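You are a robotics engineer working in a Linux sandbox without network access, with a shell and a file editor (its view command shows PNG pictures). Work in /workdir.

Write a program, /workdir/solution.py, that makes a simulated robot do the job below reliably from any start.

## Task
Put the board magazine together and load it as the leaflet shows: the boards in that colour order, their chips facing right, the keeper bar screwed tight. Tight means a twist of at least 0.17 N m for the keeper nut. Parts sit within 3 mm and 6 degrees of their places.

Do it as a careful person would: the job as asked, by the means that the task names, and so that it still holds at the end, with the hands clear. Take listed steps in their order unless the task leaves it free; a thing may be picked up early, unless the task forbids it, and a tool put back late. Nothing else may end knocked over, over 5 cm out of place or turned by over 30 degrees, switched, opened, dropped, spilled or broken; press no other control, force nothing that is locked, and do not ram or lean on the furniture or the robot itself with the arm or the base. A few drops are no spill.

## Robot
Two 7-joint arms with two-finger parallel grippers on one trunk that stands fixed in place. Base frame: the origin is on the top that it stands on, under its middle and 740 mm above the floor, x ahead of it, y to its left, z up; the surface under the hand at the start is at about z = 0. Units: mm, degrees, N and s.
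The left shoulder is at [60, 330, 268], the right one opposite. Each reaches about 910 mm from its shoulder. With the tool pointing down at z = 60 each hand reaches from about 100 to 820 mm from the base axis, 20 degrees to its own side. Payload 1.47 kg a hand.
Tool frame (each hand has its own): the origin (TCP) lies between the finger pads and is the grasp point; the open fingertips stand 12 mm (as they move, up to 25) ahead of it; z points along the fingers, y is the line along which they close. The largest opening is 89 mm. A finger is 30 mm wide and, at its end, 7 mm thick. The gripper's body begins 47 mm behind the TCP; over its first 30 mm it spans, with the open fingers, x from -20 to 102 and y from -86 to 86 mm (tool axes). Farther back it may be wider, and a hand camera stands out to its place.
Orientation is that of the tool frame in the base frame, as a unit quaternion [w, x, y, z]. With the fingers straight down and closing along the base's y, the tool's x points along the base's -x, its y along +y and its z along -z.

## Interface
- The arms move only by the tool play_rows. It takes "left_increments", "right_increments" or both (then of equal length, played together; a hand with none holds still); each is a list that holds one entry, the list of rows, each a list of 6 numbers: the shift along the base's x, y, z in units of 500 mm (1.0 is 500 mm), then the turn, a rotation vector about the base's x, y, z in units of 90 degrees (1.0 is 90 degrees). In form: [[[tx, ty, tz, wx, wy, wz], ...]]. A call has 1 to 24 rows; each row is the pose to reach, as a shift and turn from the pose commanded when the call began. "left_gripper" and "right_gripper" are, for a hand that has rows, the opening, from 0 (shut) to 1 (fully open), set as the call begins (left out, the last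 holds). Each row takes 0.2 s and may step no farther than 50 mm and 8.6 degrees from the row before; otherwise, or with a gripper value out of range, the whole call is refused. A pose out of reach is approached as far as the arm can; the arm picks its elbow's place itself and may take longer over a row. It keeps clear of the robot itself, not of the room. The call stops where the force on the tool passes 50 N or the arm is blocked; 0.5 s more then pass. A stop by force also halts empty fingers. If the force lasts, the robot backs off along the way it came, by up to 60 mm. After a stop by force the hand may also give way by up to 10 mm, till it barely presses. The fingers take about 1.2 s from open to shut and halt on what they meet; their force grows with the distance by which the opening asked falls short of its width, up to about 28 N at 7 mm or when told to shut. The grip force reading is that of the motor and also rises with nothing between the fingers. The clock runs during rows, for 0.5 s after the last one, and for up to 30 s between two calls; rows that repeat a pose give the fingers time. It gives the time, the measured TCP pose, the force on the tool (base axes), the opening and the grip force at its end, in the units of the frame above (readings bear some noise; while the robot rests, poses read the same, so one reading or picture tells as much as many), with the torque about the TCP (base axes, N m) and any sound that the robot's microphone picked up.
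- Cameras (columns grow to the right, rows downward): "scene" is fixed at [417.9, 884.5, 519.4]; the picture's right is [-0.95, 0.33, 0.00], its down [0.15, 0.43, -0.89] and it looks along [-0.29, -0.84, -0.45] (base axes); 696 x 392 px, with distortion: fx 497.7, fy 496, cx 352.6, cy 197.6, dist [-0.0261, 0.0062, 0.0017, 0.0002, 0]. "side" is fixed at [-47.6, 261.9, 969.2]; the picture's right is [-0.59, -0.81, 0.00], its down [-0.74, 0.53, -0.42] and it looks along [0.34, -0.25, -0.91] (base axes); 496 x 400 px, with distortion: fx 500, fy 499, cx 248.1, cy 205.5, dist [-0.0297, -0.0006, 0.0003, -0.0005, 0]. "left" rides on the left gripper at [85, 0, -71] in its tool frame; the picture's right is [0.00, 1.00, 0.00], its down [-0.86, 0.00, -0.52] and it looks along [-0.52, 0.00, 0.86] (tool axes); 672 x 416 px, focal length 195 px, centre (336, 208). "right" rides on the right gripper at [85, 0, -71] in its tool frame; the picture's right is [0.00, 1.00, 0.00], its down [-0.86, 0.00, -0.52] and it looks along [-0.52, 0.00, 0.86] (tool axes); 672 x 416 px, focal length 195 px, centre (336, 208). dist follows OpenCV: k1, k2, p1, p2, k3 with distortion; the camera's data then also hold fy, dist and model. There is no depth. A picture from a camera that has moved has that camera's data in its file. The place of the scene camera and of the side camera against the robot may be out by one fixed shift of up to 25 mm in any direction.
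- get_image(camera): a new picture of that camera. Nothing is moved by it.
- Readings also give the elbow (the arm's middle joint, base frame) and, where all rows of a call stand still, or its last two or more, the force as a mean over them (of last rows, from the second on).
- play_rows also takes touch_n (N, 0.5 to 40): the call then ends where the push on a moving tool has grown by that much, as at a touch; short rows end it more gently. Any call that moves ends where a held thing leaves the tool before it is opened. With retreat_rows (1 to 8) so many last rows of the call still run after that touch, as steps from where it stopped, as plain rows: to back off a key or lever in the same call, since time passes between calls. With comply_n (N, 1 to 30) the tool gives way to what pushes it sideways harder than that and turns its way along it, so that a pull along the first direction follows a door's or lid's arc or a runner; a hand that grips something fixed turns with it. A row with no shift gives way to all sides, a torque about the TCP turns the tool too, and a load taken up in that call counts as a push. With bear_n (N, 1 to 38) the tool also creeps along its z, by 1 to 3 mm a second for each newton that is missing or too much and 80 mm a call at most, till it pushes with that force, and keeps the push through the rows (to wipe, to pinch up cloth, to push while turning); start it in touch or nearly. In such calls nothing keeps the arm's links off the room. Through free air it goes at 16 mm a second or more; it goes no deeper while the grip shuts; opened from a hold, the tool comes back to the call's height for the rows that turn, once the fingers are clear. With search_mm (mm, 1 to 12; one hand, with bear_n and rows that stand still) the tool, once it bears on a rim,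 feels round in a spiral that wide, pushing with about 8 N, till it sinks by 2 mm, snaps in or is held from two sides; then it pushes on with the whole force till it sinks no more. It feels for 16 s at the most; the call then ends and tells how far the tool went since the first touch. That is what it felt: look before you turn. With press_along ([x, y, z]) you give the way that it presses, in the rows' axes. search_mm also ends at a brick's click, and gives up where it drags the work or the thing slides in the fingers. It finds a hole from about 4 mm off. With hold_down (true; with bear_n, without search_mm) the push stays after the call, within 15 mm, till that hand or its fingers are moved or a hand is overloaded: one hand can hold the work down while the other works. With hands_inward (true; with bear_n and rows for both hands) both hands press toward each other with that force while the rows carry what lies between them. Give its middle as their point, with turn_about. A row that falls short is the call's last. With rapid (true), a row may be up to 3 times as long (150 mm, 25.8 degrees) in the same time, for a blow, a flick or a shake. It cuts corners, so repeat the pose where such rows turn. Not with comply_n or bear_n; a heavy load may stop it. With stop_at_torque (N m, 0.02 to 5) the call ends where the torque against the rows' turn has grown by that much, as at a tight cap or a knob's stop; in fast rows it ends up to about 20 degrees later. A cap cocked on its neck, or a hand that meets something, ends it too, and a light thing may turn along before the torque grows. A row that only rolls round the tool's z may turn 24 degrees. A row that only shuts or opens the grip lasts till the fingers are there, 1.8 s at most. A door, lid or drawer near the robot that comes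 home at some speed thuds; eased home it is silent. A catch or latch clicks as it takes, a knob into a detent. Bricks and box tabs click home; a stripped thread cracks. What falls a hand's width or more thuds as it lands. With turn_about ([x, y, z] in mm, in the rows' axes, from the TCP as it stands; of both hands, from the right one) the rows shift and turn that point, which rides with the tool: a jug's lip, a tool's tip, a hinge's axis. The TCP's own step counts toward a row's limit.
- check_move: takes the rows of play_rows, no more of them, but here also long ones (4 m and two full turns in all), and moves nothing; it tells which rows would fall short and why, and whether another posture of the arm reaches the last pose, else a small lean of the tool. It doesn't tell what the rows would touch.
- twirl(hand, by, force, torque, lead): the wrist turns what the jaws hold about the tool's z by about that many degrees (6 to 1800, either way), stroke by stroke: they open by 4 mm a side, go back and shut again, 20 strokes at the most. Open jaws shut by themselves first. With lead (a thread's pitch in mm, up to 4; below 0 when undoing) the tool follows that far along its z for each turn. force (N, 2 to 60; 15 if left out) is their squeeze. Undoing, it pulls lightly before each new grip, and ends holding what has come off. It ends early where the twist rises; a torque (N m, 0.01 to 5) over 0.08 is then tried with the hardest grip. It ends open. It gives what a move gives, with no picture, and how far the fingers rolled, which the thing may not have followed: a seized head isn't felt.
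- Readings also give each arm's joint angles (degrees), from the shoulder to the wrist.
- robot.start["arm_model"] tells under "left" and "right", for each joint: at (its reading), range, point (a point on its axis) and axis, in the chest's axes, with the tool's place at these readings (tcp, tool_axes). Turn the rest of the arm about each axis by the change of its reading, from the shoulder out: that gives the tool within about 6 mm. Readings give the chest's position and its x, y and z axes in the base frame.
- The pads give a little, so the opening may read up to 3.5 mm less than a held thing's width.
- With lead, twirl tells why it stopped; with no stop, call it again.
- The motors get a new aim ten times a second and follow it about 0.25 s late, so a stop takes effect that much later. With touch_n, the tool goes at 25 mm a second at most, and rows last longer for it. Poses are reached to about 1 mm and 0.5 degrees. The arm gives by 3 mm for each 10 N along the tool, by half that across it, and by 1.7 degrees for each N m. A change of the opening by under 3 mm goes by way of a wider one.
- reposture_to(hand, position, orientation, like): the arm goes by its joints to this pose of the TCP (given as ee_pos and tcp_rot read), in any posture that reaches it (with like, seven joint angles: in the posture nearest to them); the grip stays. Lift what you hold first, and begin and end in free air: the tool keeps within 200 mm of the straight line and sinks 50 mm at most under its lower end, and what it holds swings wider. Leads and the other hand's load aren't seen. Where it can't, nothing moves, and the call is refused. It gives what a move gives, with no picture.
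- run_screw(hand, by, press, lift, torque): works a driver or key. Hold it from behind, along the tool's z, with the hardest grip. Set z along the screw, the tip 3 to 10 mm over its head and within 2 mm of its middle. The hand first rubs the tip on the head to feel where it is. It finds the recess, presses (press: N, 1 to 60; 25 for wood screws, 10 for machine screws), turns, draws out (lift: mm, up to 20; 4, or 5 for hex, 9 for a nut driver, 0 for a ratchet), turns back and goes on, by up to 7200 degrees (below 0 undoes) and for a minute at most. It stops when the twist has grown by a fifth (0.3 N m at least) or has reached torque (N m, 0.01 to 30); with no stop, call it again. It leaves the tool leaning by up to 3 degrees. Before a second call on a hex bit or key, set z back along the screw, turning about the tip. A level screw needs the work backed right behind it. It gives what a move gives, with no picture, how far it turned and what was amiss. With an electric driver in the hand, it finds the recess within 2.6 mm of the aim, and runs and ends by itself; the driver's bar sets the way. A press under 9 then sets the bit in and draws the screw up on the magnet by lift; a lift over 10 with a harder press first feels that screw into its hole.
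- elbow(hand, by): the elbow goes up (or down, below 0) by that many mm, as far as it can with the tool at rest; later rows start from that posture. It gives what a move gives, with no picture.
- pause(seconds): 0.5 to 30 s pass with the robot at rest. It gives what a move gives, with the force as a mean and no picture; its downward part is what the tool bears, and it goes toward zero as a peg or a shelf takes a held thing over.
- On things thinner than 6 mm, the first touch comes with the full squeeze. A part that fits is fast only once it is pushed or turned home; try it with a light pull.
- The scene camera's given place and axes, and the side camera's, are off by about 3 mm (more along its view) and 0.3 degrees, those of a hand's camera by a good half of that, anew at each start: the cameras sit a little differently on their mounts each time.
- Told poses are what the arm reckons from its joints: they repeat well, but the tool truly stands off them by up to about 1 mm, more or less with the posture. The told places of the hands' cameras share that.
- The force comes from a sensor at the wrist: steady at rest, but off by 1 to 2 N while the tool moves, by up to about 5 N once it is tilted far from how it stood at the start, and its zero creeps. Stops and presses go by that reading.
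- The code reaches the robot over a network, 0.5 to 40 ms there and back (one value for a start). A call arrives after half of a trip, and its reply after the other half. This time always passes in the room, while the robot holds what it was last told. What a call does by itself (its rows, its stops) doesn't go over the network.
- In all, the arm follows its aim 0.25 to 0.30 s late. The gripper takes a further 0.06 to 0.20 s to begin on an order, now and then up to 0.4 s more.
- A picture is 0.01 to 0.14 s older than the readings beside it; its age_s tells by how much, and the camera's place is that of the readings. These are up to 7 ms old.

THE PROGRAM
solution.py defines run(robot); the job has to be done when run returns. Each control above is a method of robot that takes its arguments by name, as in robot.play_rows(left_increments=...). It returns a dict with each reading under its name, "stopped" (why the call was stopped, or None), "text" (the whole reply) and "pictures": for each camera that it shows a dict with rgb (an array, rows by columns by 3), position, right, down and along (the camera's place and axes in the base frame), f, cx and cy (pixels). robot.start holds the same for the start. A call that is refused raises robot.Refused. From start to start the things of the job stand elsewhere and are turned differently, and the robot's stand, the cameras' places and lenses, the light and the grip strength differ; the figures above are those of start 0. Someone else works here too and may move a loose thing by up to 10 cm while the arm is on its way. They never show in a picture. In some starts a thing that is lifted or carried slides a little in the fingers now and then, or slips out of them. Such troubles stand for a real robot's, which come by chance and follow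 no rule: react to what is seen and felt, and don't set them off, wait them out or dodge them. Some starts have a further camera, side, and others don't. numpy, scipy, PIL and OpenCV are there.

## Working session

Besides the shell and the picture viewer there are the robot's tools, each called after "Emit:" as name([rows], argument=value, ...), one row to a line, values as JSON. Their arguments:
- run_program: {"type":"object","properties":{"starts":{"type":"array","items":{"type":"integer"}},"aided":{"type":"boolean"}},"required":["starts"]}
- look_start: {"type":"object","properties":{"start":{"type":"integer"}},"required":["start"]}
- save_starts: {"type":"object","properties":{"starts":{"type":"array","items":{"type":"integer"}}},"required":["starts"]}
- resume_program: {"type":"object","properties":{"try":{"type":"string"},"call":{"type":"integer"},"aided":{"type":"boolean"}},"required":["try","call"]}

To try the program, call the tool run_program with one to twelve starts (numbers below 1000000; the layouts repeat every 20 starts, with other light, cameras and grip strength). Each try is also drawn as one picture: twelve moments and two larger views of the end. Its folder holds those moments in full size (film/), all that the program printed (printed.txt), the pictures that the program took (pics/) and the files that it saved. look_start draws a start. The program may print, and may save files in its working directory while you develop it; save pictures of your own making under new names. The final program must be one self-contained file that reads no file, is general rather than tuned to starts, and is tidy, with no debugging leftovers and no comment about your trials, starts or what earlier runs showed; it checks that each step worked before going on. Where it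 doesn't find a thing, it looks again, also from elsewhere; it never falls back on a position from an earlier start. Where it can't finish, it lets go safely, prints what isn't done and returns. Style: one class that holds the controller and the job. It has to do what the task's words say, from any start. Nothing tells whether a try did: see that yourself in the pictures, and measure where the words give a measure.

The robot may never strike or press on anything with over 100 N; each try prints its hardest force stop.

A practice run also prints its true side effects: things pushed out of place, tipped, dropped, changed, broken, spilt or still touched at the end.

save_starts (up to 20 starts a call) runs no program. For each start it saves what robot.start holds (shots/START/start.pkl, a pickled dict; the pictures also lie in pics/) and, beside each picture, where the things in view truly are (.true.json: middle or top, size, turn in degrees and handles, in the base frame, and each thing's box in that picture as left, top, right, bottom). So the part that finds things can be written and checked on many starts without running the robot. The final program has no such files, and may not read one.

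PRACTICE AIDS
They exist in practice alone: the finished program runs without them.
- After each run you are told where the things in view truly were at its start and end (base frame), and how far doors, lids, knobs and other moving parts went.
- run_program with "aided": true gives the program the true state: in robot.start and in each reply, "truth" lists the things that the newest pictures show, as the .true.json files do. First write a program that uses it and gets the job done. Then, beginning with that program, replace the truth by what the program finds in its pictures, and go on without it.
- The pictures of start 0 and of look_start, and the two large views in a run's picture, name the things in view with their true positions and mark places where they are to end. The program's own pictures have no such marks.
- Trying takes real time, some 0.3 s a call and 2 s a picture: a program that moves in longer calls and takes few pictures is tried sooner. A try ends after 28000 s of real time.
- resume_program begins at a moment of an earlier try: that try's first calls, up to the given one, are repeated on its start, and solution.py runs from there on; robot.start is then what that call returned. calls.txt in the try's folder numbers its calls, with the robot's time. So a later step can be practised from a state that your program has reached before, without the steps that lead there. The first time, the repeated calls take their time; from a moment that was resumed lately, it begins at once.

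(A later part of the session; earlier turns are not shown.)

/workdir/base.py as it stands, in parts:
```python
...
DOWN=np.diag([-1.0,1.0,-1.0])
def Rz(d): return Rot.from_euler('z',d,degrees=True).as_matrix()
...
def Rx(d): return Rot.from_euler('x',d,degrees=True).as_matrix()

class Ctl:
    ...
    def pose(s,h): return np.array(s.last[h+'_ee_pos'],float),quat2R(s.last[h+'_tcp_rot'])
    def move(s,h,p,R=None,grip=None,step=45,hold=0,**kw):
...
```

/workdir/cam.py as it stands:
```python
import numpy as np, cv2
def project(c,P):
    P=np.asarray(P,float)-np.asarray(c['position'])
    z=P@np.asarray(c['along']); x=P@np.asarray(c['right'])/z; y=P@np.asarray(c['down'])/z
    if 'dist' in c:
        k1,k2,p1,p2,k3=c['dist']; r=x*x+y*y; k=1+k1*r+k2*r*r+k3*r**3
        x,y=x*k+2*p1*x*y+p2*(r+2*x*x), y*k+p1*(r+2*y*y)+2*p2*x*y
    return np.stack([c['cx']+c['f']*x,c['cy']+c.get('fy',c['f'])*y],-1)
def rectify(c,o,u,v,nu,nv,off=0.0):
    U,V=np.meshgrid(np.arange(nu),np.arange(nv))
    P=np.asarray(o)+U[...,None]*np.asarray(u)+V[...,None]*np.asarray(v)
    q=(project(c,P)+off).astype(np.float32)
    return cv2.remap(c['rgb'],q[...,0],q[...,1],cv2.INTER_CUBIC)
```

View /workdir/v/a.png

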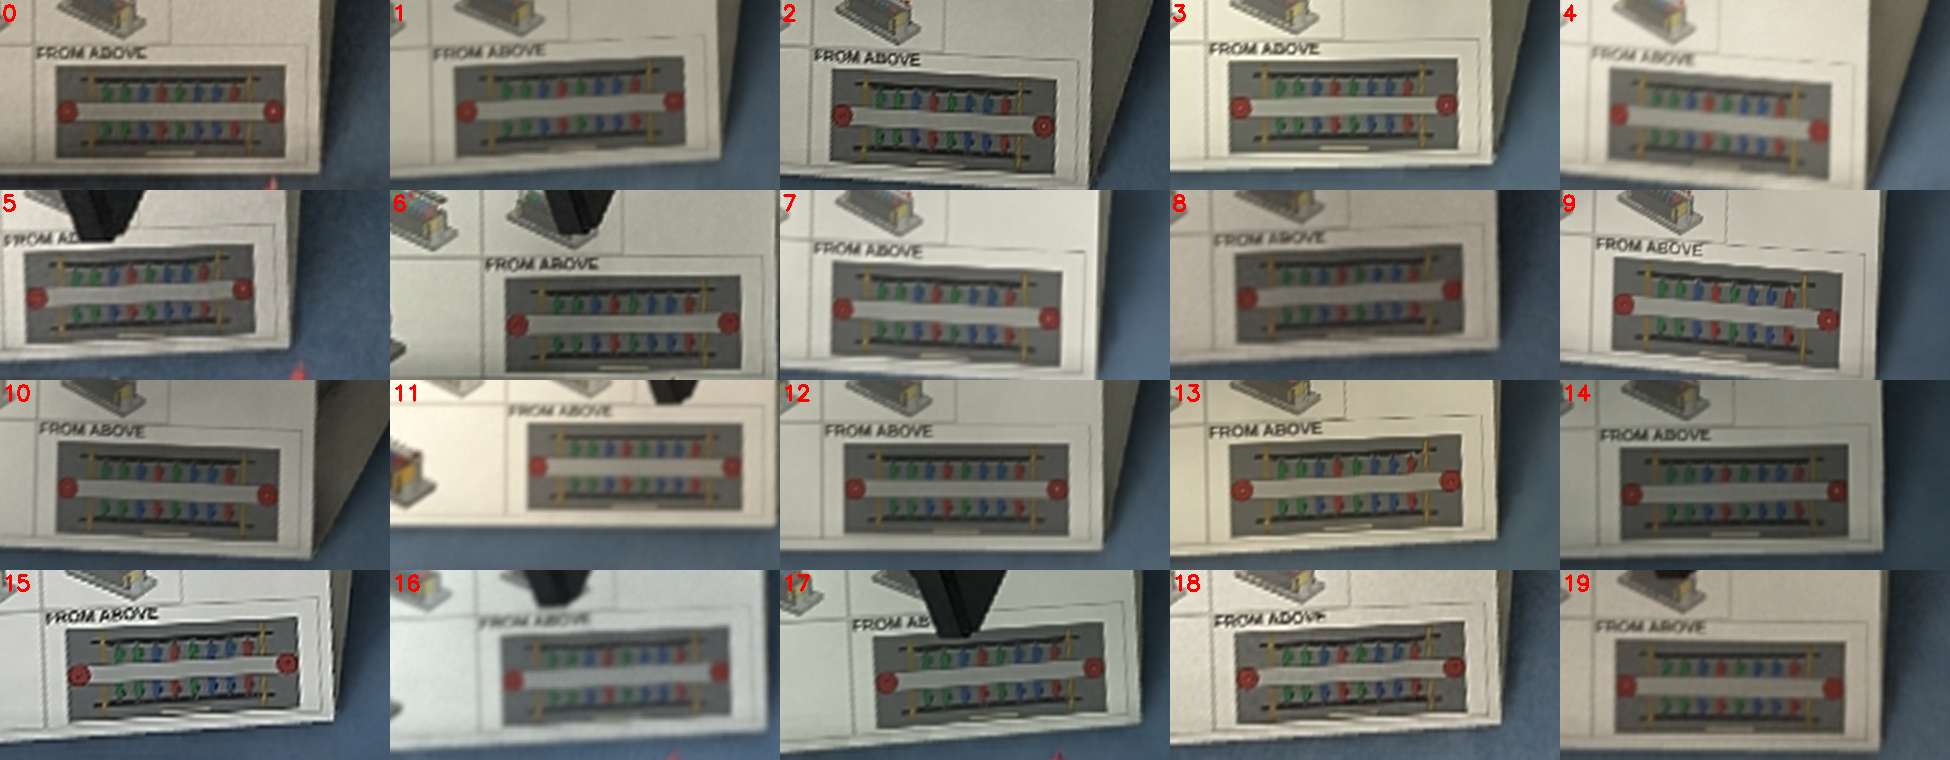

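```bash
cd /workdir; cat > job.py <<'E'
def run(robot):
    c=Ctl(robot)
    def shot(h,n):
        p=c.shot(h,n); p['tcp']=c.pose(h); pickle.dump(c.shots,open('shots.pkl','wb'))
    c.move('right',[330,-250,330],DOWN)
    c.move('left',[330,120,250],DOWN,grip=0.25,hold=2); shot('left','y0')
    c.move('left',[330,120,170],DOWN,hold=2); shot('left','y0b')
    c.move('left',[290,120,60],DOWN,hold=2); shot('left','slotnear')
    c.move('left',[290,120,200],DOWN,hold=2)
    c.move('left',[270,60,200],Rz(-90)@DOWN,hold=2); shot('left','ym90')
    c.move('left',[380,130,115],Rz(-90)@DOWN,hold=2); shot('left','wallsA')
    c.move('left',[380,30,115],Rz(-90)@DOWN,hold=2); shot('left','wallsB')
    c.move('left',[330,120,200],Rz(-90)@DOWN,hold=2)
    c.move('left',[330,120,200],DOWN,hold=2)
    c.move('left',[270,180,200],Rz(90)@DOWN,hold=2); shot('left','yp90')
    c.move('left',[366,120,110],Rz(90)@DOWN,hold=2); shot('left','wallsC')
    c.move('left',[366,120,80],hold=2); shot('left','wallopen')
    c.move('left',[366,120,80],grip=0,hold=4); shot('left','wallshut')
    c.move('left',[366,120,220],hold=2); shot('left','wallheld')
    c.move('left',[300,120,220],DOWN,hold=2); shot('left','wallheld2')
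    R=Rx(60)@Rz(90)@DOWN
    c.move('right',[300,-200,250],Rz(90)@DOWN)
    c.move('right',[300,-60,280],R,hold=2); shot('right','wallside')
    c.move('right',[300,20,270],R,hold=2); shot('right','wallside2')
    c.move('right',[380,50,260],R,hold=2); shot('right','wallside3')
    shot('left','wallheld3')
E
cat base.py job.py > solution.py
```

```text
(no output)
```

Emit:
run_program(starts=[0])

```text
start 0: the program ran to its end; ended at 39 s after 36 calls; force stops 1, the hardest at 50 N; side effects: magazine wall1 is still touched; picture: runs/003_start0/film.png
truly, at the start (base frame, mm): grooved wall middle [394.0, 120.0, 44.0], turned -90.0 degrees; grooved wall middle [366.0, 120.0, 44.0], turned 90.0 degrees; green finished board middle [360.0, 396.0, 52.0], turned 0.0 degrees; green finished board middle [280.0, -84.0, 52.0], turned 0.0 degrees; blue finished board middle [360.0, -164.0, 52.0], turned 0.0 degrees; red finished board middle [280.0, 316.0, 52.0], turned 0.0 degrees; green finished board middle [280.0, -164.0, 52.0], turned 0.0 degrees; blue finished board middle [280.0, 396.0, 52.0], turned 0.0 degrees; blue finished board middle [360.0, 316.0, 52.0], turned 0.0 degrees; red finished board middle [360.0, -84.0, 52.0], turned 0.0 degrees; end plate middle [198.0, 345.0, 30.0], turned -90.0 degrees; end plate middle [198.0, -105.0, 30.0], turned -90.0 degrees; keeper bar middle [322.0, 120.0, 20.0], turned -90.0 degrees; keeper nut middle [55.0, 450.0, 7.0], turned 145.0 degrees; keeper nut middle [100.0, -4.0, 7.0], turned 68.0 degrees; board magazine leaflet middle [528.0, 108.0, 133.0], turned -90.0 degrees
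truly, at the end (base frame, mm): grooved wall middle [393.0, 120.0, 44.0], turned -90.0 degrees; grooved wall middle [301.0, 119.0, 167.0], turned 0.0 degrees; green finished board middle [360.0, 395.0, 52.0], turned 0.0 degrees; green finished board middle [280.0, -84.0, 52.0], turned 0.0 degrees; blue finished board middle [360.0, -164.0, 52.0], turned 0.0 degrees; red finished board middle [280.0, 316.0, 52.0], turned 0.0 degrees; green finished board middle [280.0, -164.0, 52.0], turned 0.0 degrees; blue finished board middle [280.0, 395.0, 52.0], turned 0.0 degrees; blue finished board middle [360.0, 316.0, 52.0], turned 0.0 degrees; red finished board middle [360.0, -84.0, 52.0], turned 0.0 degrees; end plate middle [198.0, 345.0, 30.0], turned -90.0 degrees; end plate middle [198.0, -105.0, 30.0], turned -90.0 degrees; keeper bar middle [322.0, 120.0, 20.0], turned -90.0 degrees; keeper nut middle [55.0, 450.0, 7.0], turned 145.0 degrees; keeper nut middle [100.0, -4.0, 7.0], turned 68.0 degrees; magazine base middle [234.0, 120.0, 72.0], turned -90.0 degrees
.9] t 13.4 []
left to [330. 120. 200.] at [329.2, 119.9, 200.0] [-0.001, 0.706, 0.708, 0.002] F [0.1, -0.1, -0.1] T [0.02, 0.0, -0.01] op 22.0 0.1 J [139.2, -97.6, -55.9, 136.3, -69.3, 118.8, -171.3] t 14.8 []
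left to [330. 120. 200.] at [330.0, 120.6, 199.5] [0.003, 0.0, 1.0, 0.001] F [0.1, -0.2, 0.0] T [0.04, 0.02, 0.0] op 22.0 0.1 J [131.2, -85.7, -59.7, 137.6, -64.2, 106.6, -86.4] t 18.2 []
left to [270. 180. 200.] at [269.9, 180.2, 199.5] [0.001, -0.706, 0.708, 0.0] F [0.1, -0.1, -0.1] T [0.01, 0.0, 0.01] op 22.0 0.1 J [107.1, -78.2, -50.8, 152.3, -49.8, 96.2, -4.3] t 21.5 []
left to [366. 120. 110.] at [365.6, 120.4, 109.5] [0.001, -0.705, 0.709, 0.0] F [0.1, 0.0, -0.1] T [0.01, 0.01, 0.0] op 22.0 0.0 J [123.3, -70.8, -78.3, 140.6, -69.0, 82.5, -5.8] t 23.3 []
STOPPED stopped in row 3 (left hand): the force on the tool passed its limit at 50 N (the readings are from after the stop); the commanded pose is now the measured one
left to [366. 120.  80.] at [367.1, 120.0, 97.3] [0.001, -0.706, 0.708, 0.0] F [0.1, 1.0, 1.8] T [0.02, -0.02, 0.03] op 22.0 0.0 J [123.6, -70.8, -80.5, 140.9, -70.7, 81.0, -5.6] t 24.2 []
left to [366. 120.  80.] at [370.2, 119.7, 96.0] [-0.008, 0.708, -0.706, 0.008] F [-2.1, 10.4, 35.0] T [0.15, -0.17, 0.09] op 8.0 27.8 J [123.4, -70.2, -80.8, 141.3, -71.8, 80.1, -4.9] t 25.8 []
left to [366. 120. 220.] at [365.9, 119.8, 219.2] [0.001, -0.706, 0.708, 0.0] F [0.1, -0.1, -0.8] T [0.02, 0.0, -0.01] op 7.2 28.3 J [123.4, -66.9, -63.0, 131.8, -55.3, 93.0, -8.6] t 27.6 []
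left to [300. 120. 220.] at [300.6, 119.4, 219.5] [-0.002, 0.0, 1.0, 0.001] F [0.1, -0.1, -1.0] T [0.01, 0.0, 0.0] op 7.2 28.3 J [131.6, -83.7, -55.6, 138.8, -58.7, 106.8, -82.9] t 31.0 []
right to [ 300. -200.  250.] at [299.8, -198.8, 249.1] [0.001, 0.709, -0.705, -0.002] F [-0.2, -0.8, -0.3] T [0.12, -0.03, 0.0] op 88.8 0.1 J [126.6, -95.9, -44.2, 140.3, -55.0, 122.2, -175.4] t 34.0 []
right to [300. -60. 280.] at [299.6, -135.0, 264.3] [0.166, -0.686, 0.689, 0.163] F [0.3, -0.4, 0.1] T [0.06, 0.05, 0.02] op 88.8 0.1 J [128.0, -115.6, -42.1, 147.5, -64.6, 109.6, -175.2] t 35.4 []
right to [300.  20. 270.] at [299.0, -55.2, 254.4] [0.165, -0.686, 0.689, 0.164] F [0.1, -0.4, 0.3] T [0.03, 0.0, 0.0] op 88.8 0.2 J [133.0, -103.3, -52.4, 144.8, -70.4, 95.6, -171.0] t 36.8 []
right to [380.  50. 260.] at [368.0, -28.9, 246.3] [0.164, -0.685, 0.69, 0.165] F [0.0, 0.0, -0.1] T [0.02, 0.0, -0.01] op 88.8 0.0 J [149.3, -115.7, -48.1, 133.1, -84.9, 110.6, -175.3] t 38.6 []
```

```bash
cd /workdir; cat > show.py <<'E'
import sys,pickle,cv2,numpy as np
# show.py run cols scale r0:r1:c0:c1 names...
run,cols,sc,crop=sys.argv[1],int(sys.argv[2]),float(sys.argv[3]),[int(x) for x in sys.argv[4].split(':')]
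S=pickle.load(open(run if run.endswith('.pkl') else f'runs/{run}/shots.pkl','rb'))
ims=[]
for k in sys.argv[5:]:
    im=cv2.resize(np.ascontiguousarray(S[k]['rgb'][crop[0]:crop[1],crop[2]:crop[3],::-1]),None,fx=sc,fy=sc,interpolation=cv2.INTER_CUBIC)
    im=(255*(im/255.)**0.75).astype(np.uint8)
    cv2.putText(im,k,(3,15),0,0.55,(0,255,255),1); ims.append(im)
while len(ims)%cols: ims.append(ims[0]*0)
cv2.imwrite('v/a.png',np.vstack([np.hstack(ims[i:i+cols]) for i in range(0,len(ims),cols)]))
E
python3 show.py 003_start0 2 1.45 0:330:0:672 slotnear wallsA wallsC wallopen wallheld2 wallside3; head -12 runs/003_start0/printed.txt
```

```text
right to [ 330. -250.  330.] at [329.8, -250.5, 329.2] [0.001, -0.001, 1.0, 0.002] F [0.0, -0.5, 0.0] T [0.07, 0.0, -0.01] op 88.8 0.0 J [53.1, -44.3, -24.2, 133.3, -16.5, 88.2, -144.3] t 1.2 []
left to [330. 120. 250.] at [329.8, 119.6, 250.2] [0.001, 0.0, 1.0, 0.0] F [0.1, -0.2, 0.0] T [0.03, 0.01, 0.0] op 22.0 0.0 J [79.0, -32.2, -34.5, 137.4, -18.7, 70.9, -124.9] t 3.0 []
left to [330. 120. 170.] at [330.6, 119.6, 170.0] [0.001, 0.0, 1.0, 0.0] F [-0.1, 0.0, 0.0] T [0.01, -0.01, 0.0] op 22.0 0.1 J [80.0, -26.9, -40.3, 146.8, -20.7, 56.1, -125.1] t 4.3 []
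left to [290. 120.  60.] at [290.4, 119.7, 60.3] [0.001, 0.0, 1.0, 0.0] F [0.0, -0.1, 0.1] T [0.02, -0.01, 0.0] op 22.0 0.0 J [82.9, -14.0, -44.0, 160.2, -18.9, 31.2, -123.9] t 5.9 []
left to [290. 120. 200.] at [289.9, 120.2, 199.5] [0.002, 0.0, 1.0, 0.0] F [0.2, -0.1, 0.1] T [0.02, 0.03, 0.0] op 22.0 0.1 J [79.0, -36.0, -33.0, 148.9, -21.0, 64.0, -119.2] t 7.7 []
left to [270.  60. 200.] at [270.1, 59.6, 200.3] [-0.001, 0.708, 0.707, 0.0] F [0.0, 0.1, -0.1] T [-0.01, 0.0, 0.0] op 22.0 0.1 J [129.4, -58.8, -61.1, 139.9, -49.0, 82.7, -175.4] t 11.1 []
STOPPED stopped in row 5 (left hand): the arm was blocked (forearm on something outside); the commanded pose is now the measured one
left to [380. 130. 115.] at [355.8, 114.0, 137.2] [0.003, 0.708, 0.706, -0.005] F [0.1, -0.1, -0.1] T [0.02, 0.01, 0.0] op 22.0 0.1 J [138.8, -109.5, -63.0, 138.0, -83.4, 121.7, -176.2] t 12.6 []
STOPPED stopped in row 2 (left hand): the arm was blocked (forearm on something outside); the commanded pose is now the measured one
left to [380.  30. 115.] at [359.6, 116.4, 138.4] [0.004, 0.705, 0.71, 0.003] F [0.0, -0.1, -0.1] T [0.02, -0.02, 0.0] op 22.0 0.1 J [139.2, -109.9, -62.4, 137.9, -84.2, 122.9, -175.9] t 13.4 []
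left to [330. 120. 200.] at [329.2, 119.9, 200.0] [-0.001, 0.706, 0.708, 0.002] F [0.1, -0.1, -0.1] T [0.02, 0.0, -0.01] op 22.0 0.1 J [139.2, -97.6, -55.9, 136.3, -69.3, 118.8, -171.3] t 14.8 []
left to [330. 120. 200.] at [330.0, 120.6, 199.5] [0.003, 0.0, 1.0, 0.001] F [0.1, -0.2, 0.0] T [0.04, 0.02, 0.0] op 22.0 0.1 J [131.2, -85.7, -59.7, 137.6, -64.2, 106.6, -86.4] t 18.2 []
```

View /workdir/v/a.png

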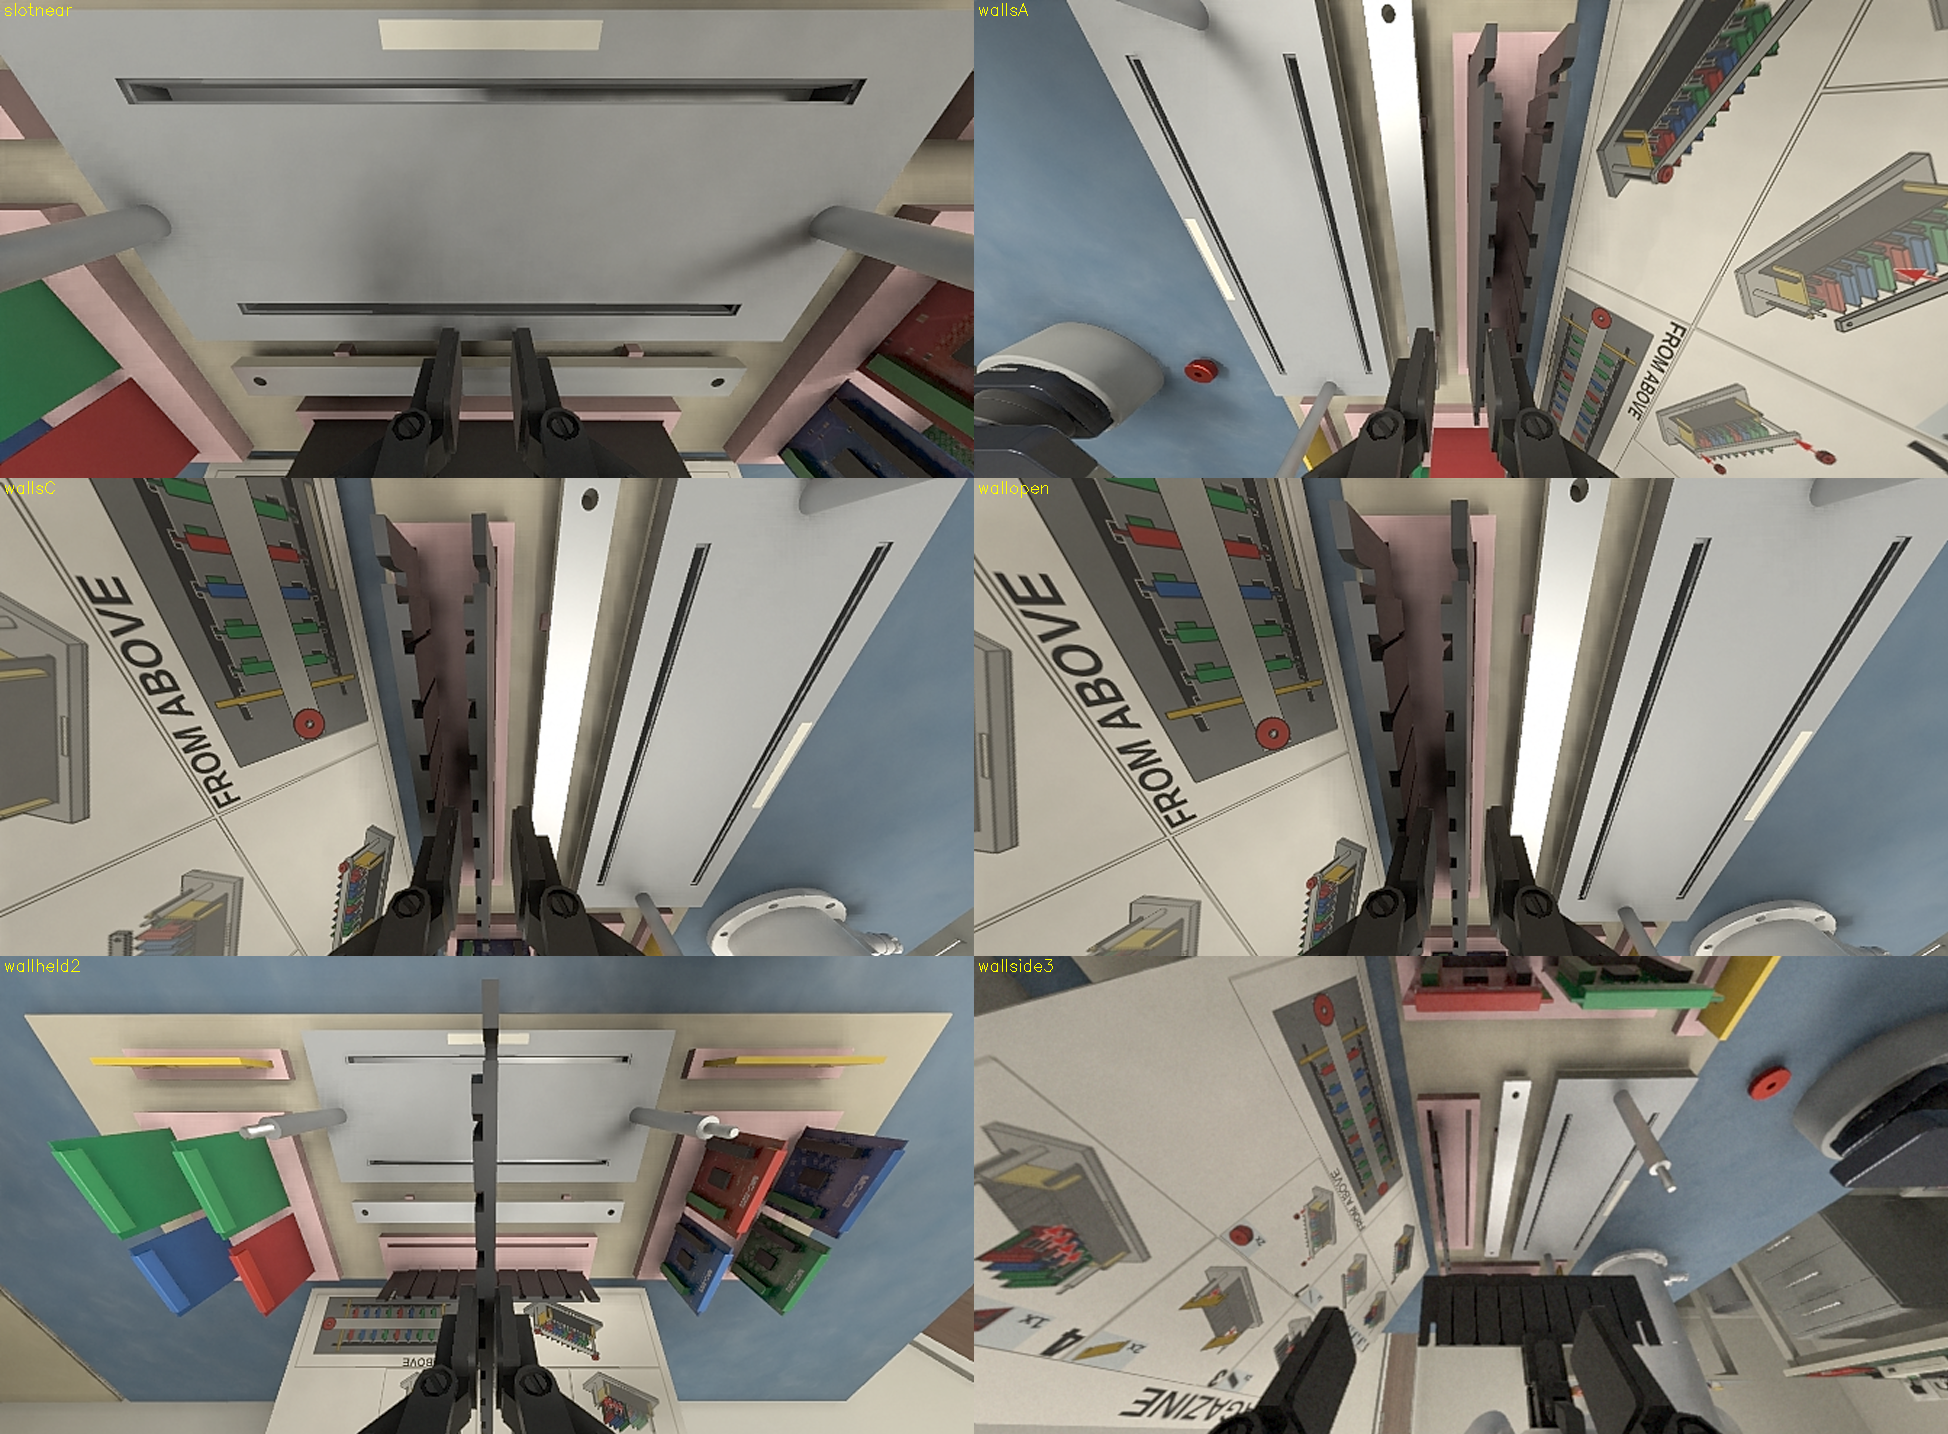

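```bash
cd /workdir; cat > rect.py <<'E'
import pickle,cv2,numpy as np
from cam import *
def grid(c,o,u,v,nu,nv,s,step=5,gamma=0.6,org=(0,0)):
    """plane view: o origin, u,v unit dirs, nu,nv size mm, s px/mm"""
    im=rectify(c,np.array(o,float),np.array(u,float)/s,np.array(v,float)/s,int(nu*s),int(nv*s))
    im=np.ascontiguousarray((255*(im/255.)**gamma).astype(np.uint8)[:,:,::-1])
    ov=im.copy()
    for a in range(0,int(nu)+1,step):
        cv2.line(ov,(int(a*s),0),(int(a*s),im.shape[0]),(0,255,255),1)
    for b in range(0,int(nv)+1,step):
        cv2.line(ov,(0,int(b*s)),(im.shape[1],int(b*s)),(0,255,255),1)
    im=cv2.addWeighted(im,0.8,ov,0.2,0)
    for a in range(0,int(nu)+1,step*2): cv2.putText(im,str(a+org[0]),(int(a*s)+1,12),0,0.4,(0,255,255),1)
    for b in range(step*2,int(nv)+1,step*2): cv2.putText(im,str(b+org[1]),(1,int(b*s)-1),0,0.4,(0,255,255),1)
    return im
def toolcam(rgb):
    a=np.radians(31.1)
    return dict(rgb=rgb,position=np.array([85,0,-71.]),right=np.array([0,1.,0]),down=np.array([-np.cos(a),0,-np.sin(a)]),along=np.array([-np.sin(a),0,np.cos(a)]),f=195.1,cx=335.5,cy=207.5)
E
python3 - <<'E'
from rect import *
S=pickle.load(open('runs/003_start0/shots.pkl','rb'))
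st=pickle.load(open('shots/3/start.pkl','rb'))
ims=[grid(toolcam(r),[15,-70,-50],[0,1,0],[0,0,1],140,80,6,org=(-70,-50),gamma=0.45) for r in (S['slotnear']['rgb'],st['pictures']['left']['rgb'])]
cv2.imwrite('v/a.png',np.hstack(ims))
E
```

```text
(no output)
```

View /workdir/v/a.png

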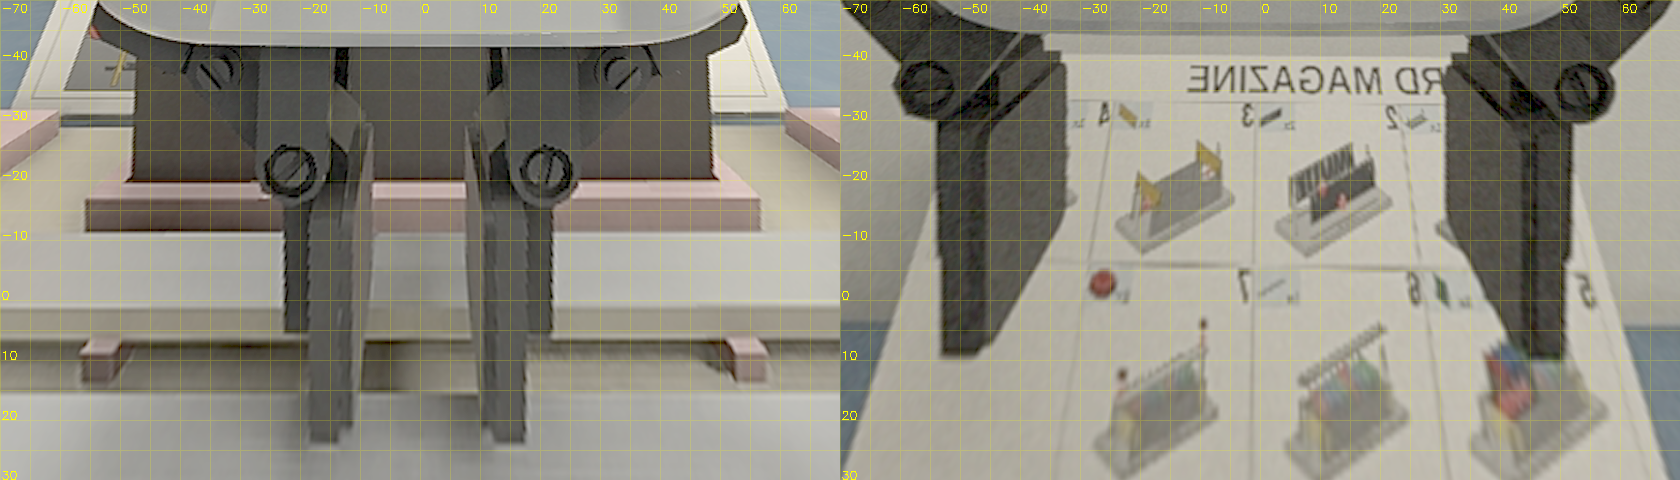

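```bash
cd /workdir; python3 - <<'E'
from rect import *
S=pickle.load(open('runs/003_start0/shots.pkl','rb'))
S2=pickle.load(open('runs/002_start0/shots.pkl','rb'))
for D in (S,S2):
    for k in D: D[k]['cx']-=.5; D[k]['cy']-=.5
a=grid(S2['d'],[234+190,120+370,20],[0,-1,0],[-1,0,0],740,270,2.6,step=10,org=(-370,-190),gamma=0.8)
b=grid(S['slotnear'],[234+65,120+150,20],[0,-1,0],[-1,0,0],296,130,6.5,step=5,org=(-150,-65),gamma=0.9)
cv2.imwrite('v/a.png',np.vstack([a[:,:1924],b[:,:1924]]))
E
```

```text
(no output)
```

View /workdir/v/a.png

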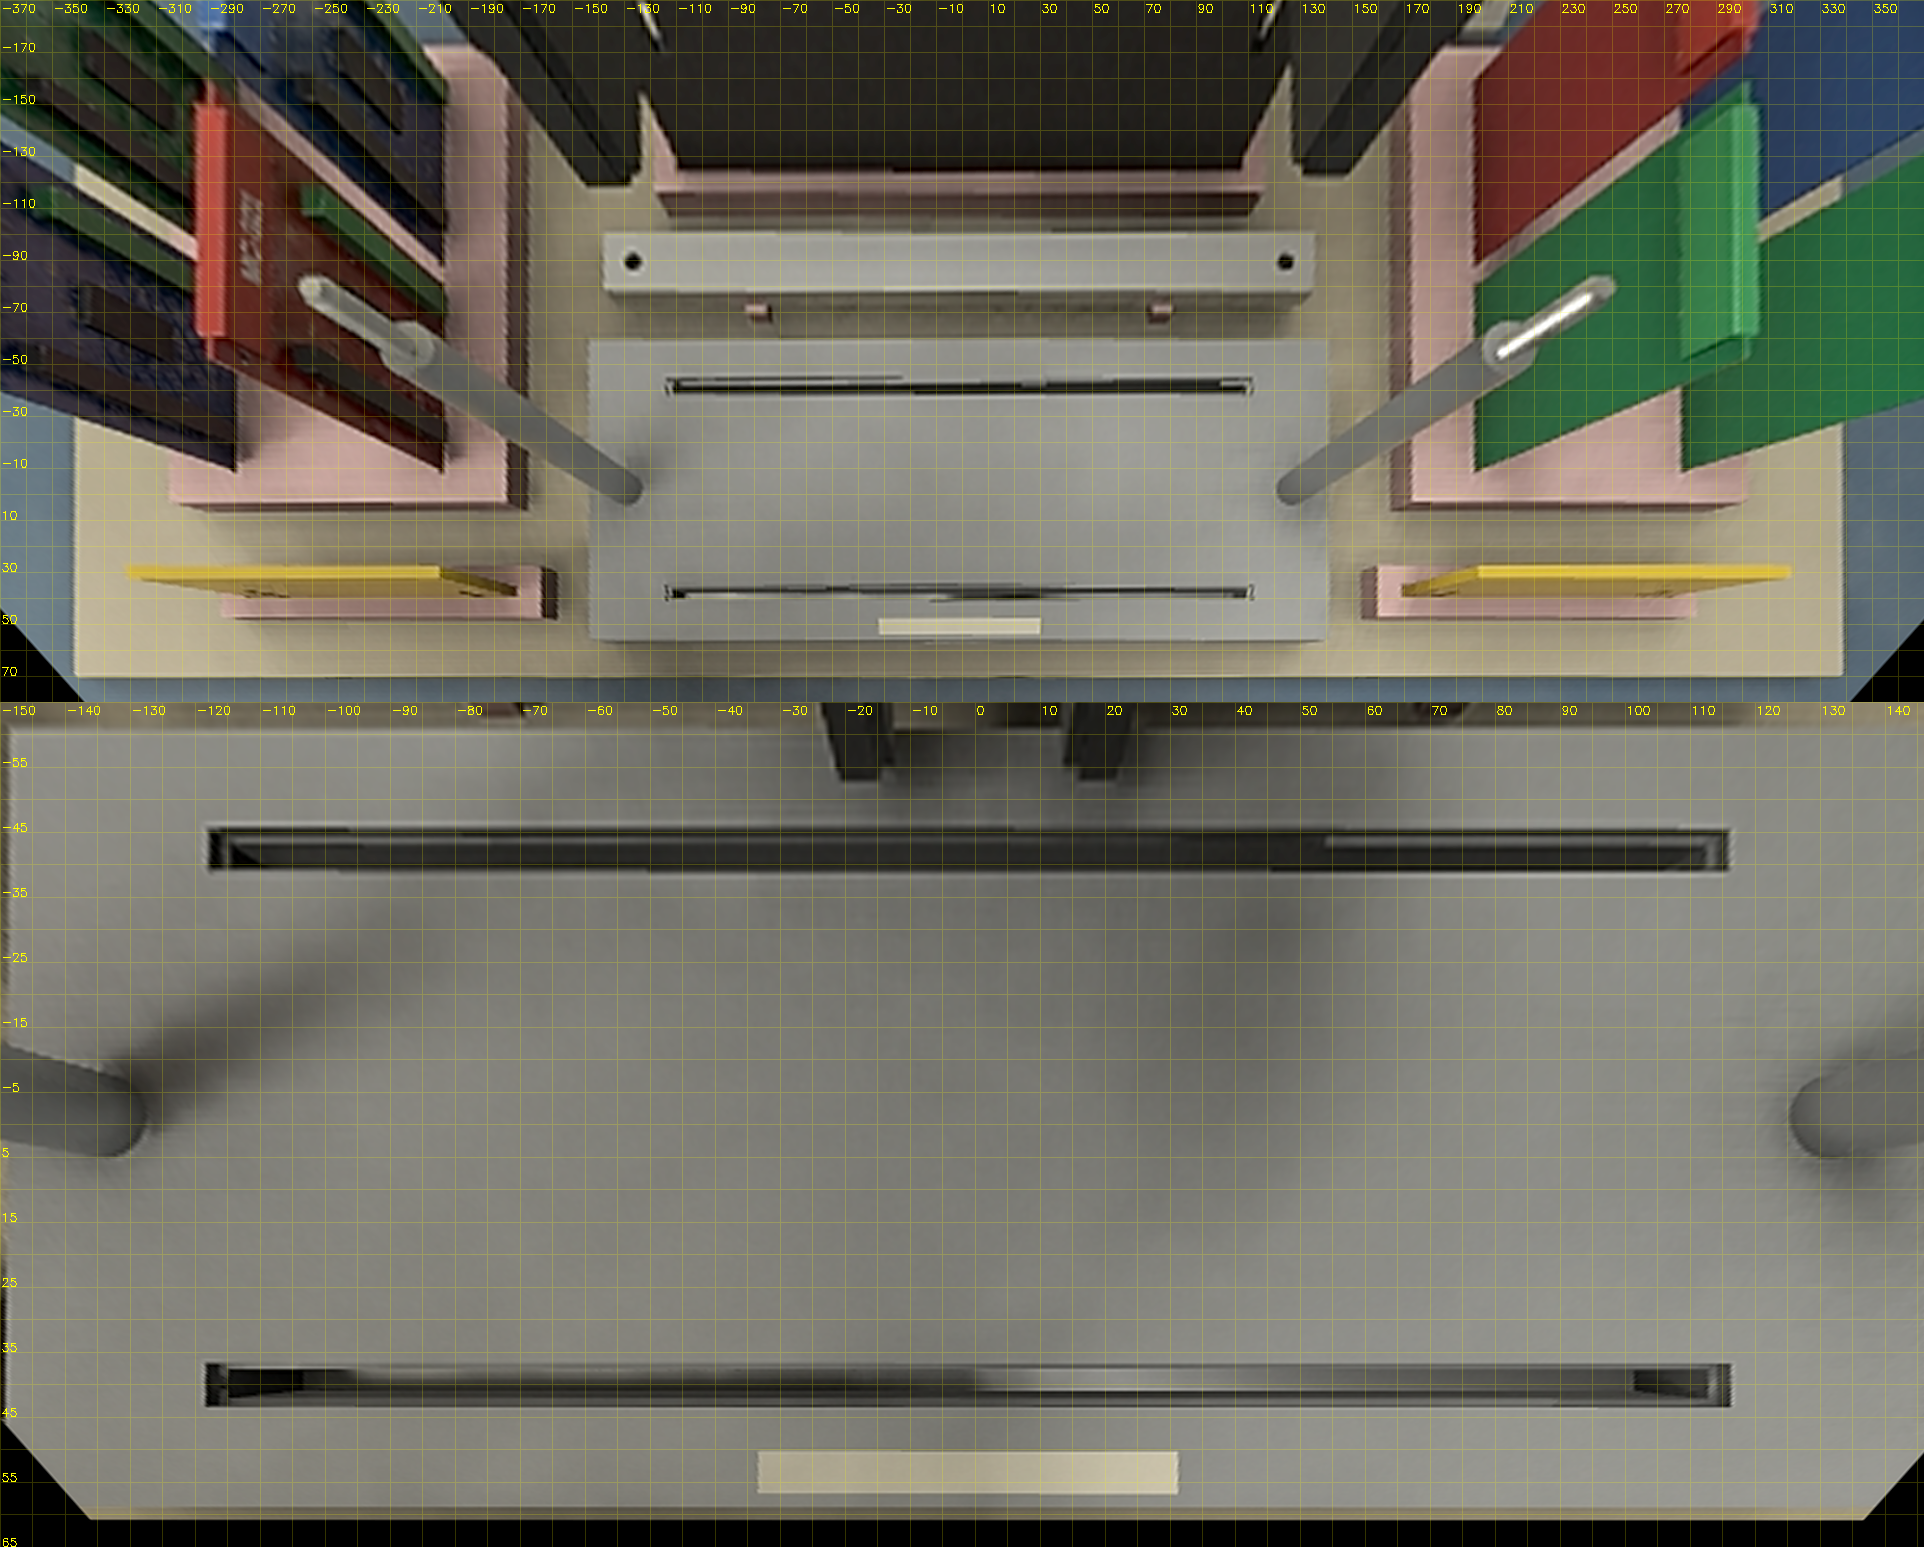

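```bash
cd /workdir; cat > kin.py <<'E'
import numpy as np
from scipy.spatial.transform import Rotation as Rot
def rotm(v):
    a=np.linalg.norm(v)
    if a<1e-12: return np.eye(3)
    x,y,z=v/a; K=np.array([[0,-z,y],[z,0,-x],[-y,x,0]])
    return np.eye(3)+np.sin(a)*K+(1-np.cos(a))*K@K
class Kin:
    def __init__(s,start,h):
        m=start['arm_model'][h]; o=np.array(start['chest position'])
        s.at=np.array(m['at']); s.rng=np.array(m['range']); s.pt=np.array(m['point'])+o; s.ax=np.array(m['axis'])
        s.ax=s.ax/np.linalg.norm(s.ax,axis=1)[:,None]
        s.tcp=np.array(m['tcp'])+o; s.R=Rot.from_matrix(np.array(m['tool_axes']).T).as_matrix()
    def fk(s,q):
        R=np.eye(3);t=np.zeros(3);P=[];A=[]
        for i in range(7):
            P.append(R@s.pt[i]+t);A.append(R@s.ax[i])
            Ri=rotm(s.ax[i]*np.radians(q[i]-s.at[i]))
            t=t+R@(s.pt[i]-Ri@s.pt[i]);R=R@Ri
        return R@s.tcp+t,R@s.R,np.array(P),np.array(A)
    def ik(s,p,R,q,it=80,up=1.0):
        q=np.array(q,float)
        for k in range(it):
            x,Rt,P,A=s.fk(q)
            e=np.r_[(p-x)/300,Rot.from_matrix(R@Rt.T).as_rotvec()]
            J=np.vstack([np.cross(A,x-P).T/300,A.T])
            Ji=J.T@np.linalg.inv(J@J.T+1e-4*np.eye(6))
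            d=Ji@e
            g=np.zeros(7); g[:3]=np.cross(A[:3],P[3]-P[:3])[:,2]/300
            if k<it-10: d+=(np.eye(7)-Ji@J)@g*up
            d*=min(1,0.3/np.abs(d).max())
            q=np.clip(q+np.degrees(d),s.rng[:,0]+3,s.rng[:,1]-3)
        x,Rt,P,A=s.fk(q)
        return q,np.linalg.norm(x-p),np.degrees(Rot.from_matrix(R@Rt.T).magnitude()),P
E
python3 - <<'E'
import pickle
from kin import *
from base import *
np.set_printoptions(precision=0,suppress=True,linewidth=200)
st=pickle.load(open('shots/0/start.pkl','rb'))
K={h:Kin(st,h) for h in('left','right')}
print(K['left'].fk([123.4,-66.9,-63.0,131.8,-55.3,93.0,-8.6])[0])
for h,p,yaw in [('left',(198,345,60),90),('left',(198,345,160),90),('left',(198,245,60),90),('left',(198,395,60),90),('right',(198,345,60),-90),('right',(198,395,60),-90),('right',(198,-205,60),-90),('left',(55,450,26),90),('left',(55,450,26),180),('left',(34,207,26),0),('right',(79,-234,26),0),('right',(70,-218,26),0),('left',(79,-234,26),0),('left',(234,295,150),0),('left',(234,20,100),90),('left',(444,20,90),90),('right',(234,45,150),0)]:
    k=K[h]
    b=k.pt[0]; az=np.degrees(np.arctan2(p[1]-b[1],p[0]-b[0]))
    s=-1 if h=='left' else 1
    q,e,r,P=k.ik(np.array(p,float),Rz(yaw)@DOWN,[s*az,-30,0,140,0,60,-90+abs(yaw)])
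    print(h,p,yaw,q,round(e,1),round(r,1),P[3],P[4])
for h in K:
    for q in ([0,0,0,90,0,0,0],[0,0,0,180,0,0,0]):
        x,R,P,A=K[h].fk(q); print(h,x,R[:,0],R[:,2],P.tolist().__repr__()[:0],P[2:].ravel())
E
```

```text
[366. 120. 219.]
left (198, 345, 60) 90 [  -6. -113.   -0.  178.   -0.   97.  -96.] 144.8 17.7 [-229.  299.  202.] [ 47. 329. 417.]
left (198, 345, 160) 90 [ -6. -83.  -0. 177.  -0.  86. -96.] 0.0 0.0 [-223.  300.  356.] [122. 337. 407.]
left (198, 245, 60) 90 [ 32. -72.  -0. 178.  -0.  62. -58.] 117.2 12.5 [-164.  468.  408.] [135. 284. 389.]
left (198, 395, 60) 90 [ -25.  -89.   -0.  178.   -0.   75. -115.] 137.0 15.7 [-204.  206.  327.] [105. 351. 409.]
right (198, 345, 60) -90 [ 78.  56.  -0.  61.   0.  64. -12.] 0.0 0.0 [114. -64. 390.] [183. 270. 307.]
right (198, 395, 60) -90 [ 79.  77.  -0.  21.   0.  81. -11.] 13.8 0.1 [116. -38. 281.] [181. 306. 306.]
right (198, -205, 60) -90 [ 42. -50.  -0. 178.  -0.  45. -48.] 68.0 6.8 [ -80. -457.  498.] [ 155. -244.  346.]
left (55, 450, 26) 90 [ -83. -113.   24.  178.   20.  108.  172.] 157.7 16.3 [ 46.  41. 198.] [115. 315. 406.]
left (55, 450, 26) 180 [ -76. -113.   92.  178.   80.  131.  172.] 142.2 108.7 [ 45.  57. 151.] [208. 339. 281.]
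left (34, 207, 26) 0 [ 103. -113.    1.  178.    1.  104.  -78.] 163.7 10.9 [123. 614. 202.] [ 61. 343. 417.]
right (79, -234, 26) 0 [  76. -113.   -6.  178.   -5.  115. -102.] 148.4 2.6 [  -6. -612.  202.] [  71. -345.  416.]
right (70, -218, 26) 0 [  83. -113.   -2.  178.   -2.  109.  -96.] 155.3 6.1 [  27. -618.  202.] [  64. -343.  417.]
left (79, -234, 26) 0 [ 88.  34.  -0. 106.  -0.  41. -92.] 0.0 0.0 [ 67. 124. 482.] [  76. -158.  273.]
left (234, 295, 150) 0 [  11.  -66.   -0.  175.   -0.   71. -169.] 0.0 0.0 [-183.  379.  433.] [159. 310. 397.]
left (234, 20, 100) 90 [ 63.  -9.  -3. 150.  -1.  39. -29.] 0.0 0.0 [ 64. 327. 566.] [197.  87. 347.]
left (444, 20, 90) 90 [ 40.  15.  -1. 122.   0.  43. -51.] 0.0 0.0 [160. 248. 536.] [385.  68. 337.]
right (234, 45, 150) 0 [  69.   -5.   -4.  136.   -0.   49. -115.] 0.0 0.0 [  74. -304.  564.] [203. -24. 397.]
left [702. 330. 715.] [0. 0. 1.] [ 1. -0. -0.]  [ 60. 330. 561. 112. 330. 561. 455. 330. 639. 455. 330. 639. 552. 330. 715.]
left [266. 330. -28.] [ 1. -0. -0.] [-0.  0. -1.]  [ 60. 330. 561. 112. 330. 561. 190. 330. 219. 190. 330. 219. 266. 330. 122.]
right [ 702. -330.  715.] [-0. -0.  1.] [ 1. -0.  0.]  [  60. -330.  561.  113. -330.  561.  455. -330.  639.  455. -330.  639.  552. -330.  715.]
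right [ 266. -330.  -28.] [ 1. -0.  0.] [ 0.  0. -1.]  [  60. -330.  561.  113. -330.  561.  190. -330.  219.  190. -330.  219.  266. -330.  122.]
```

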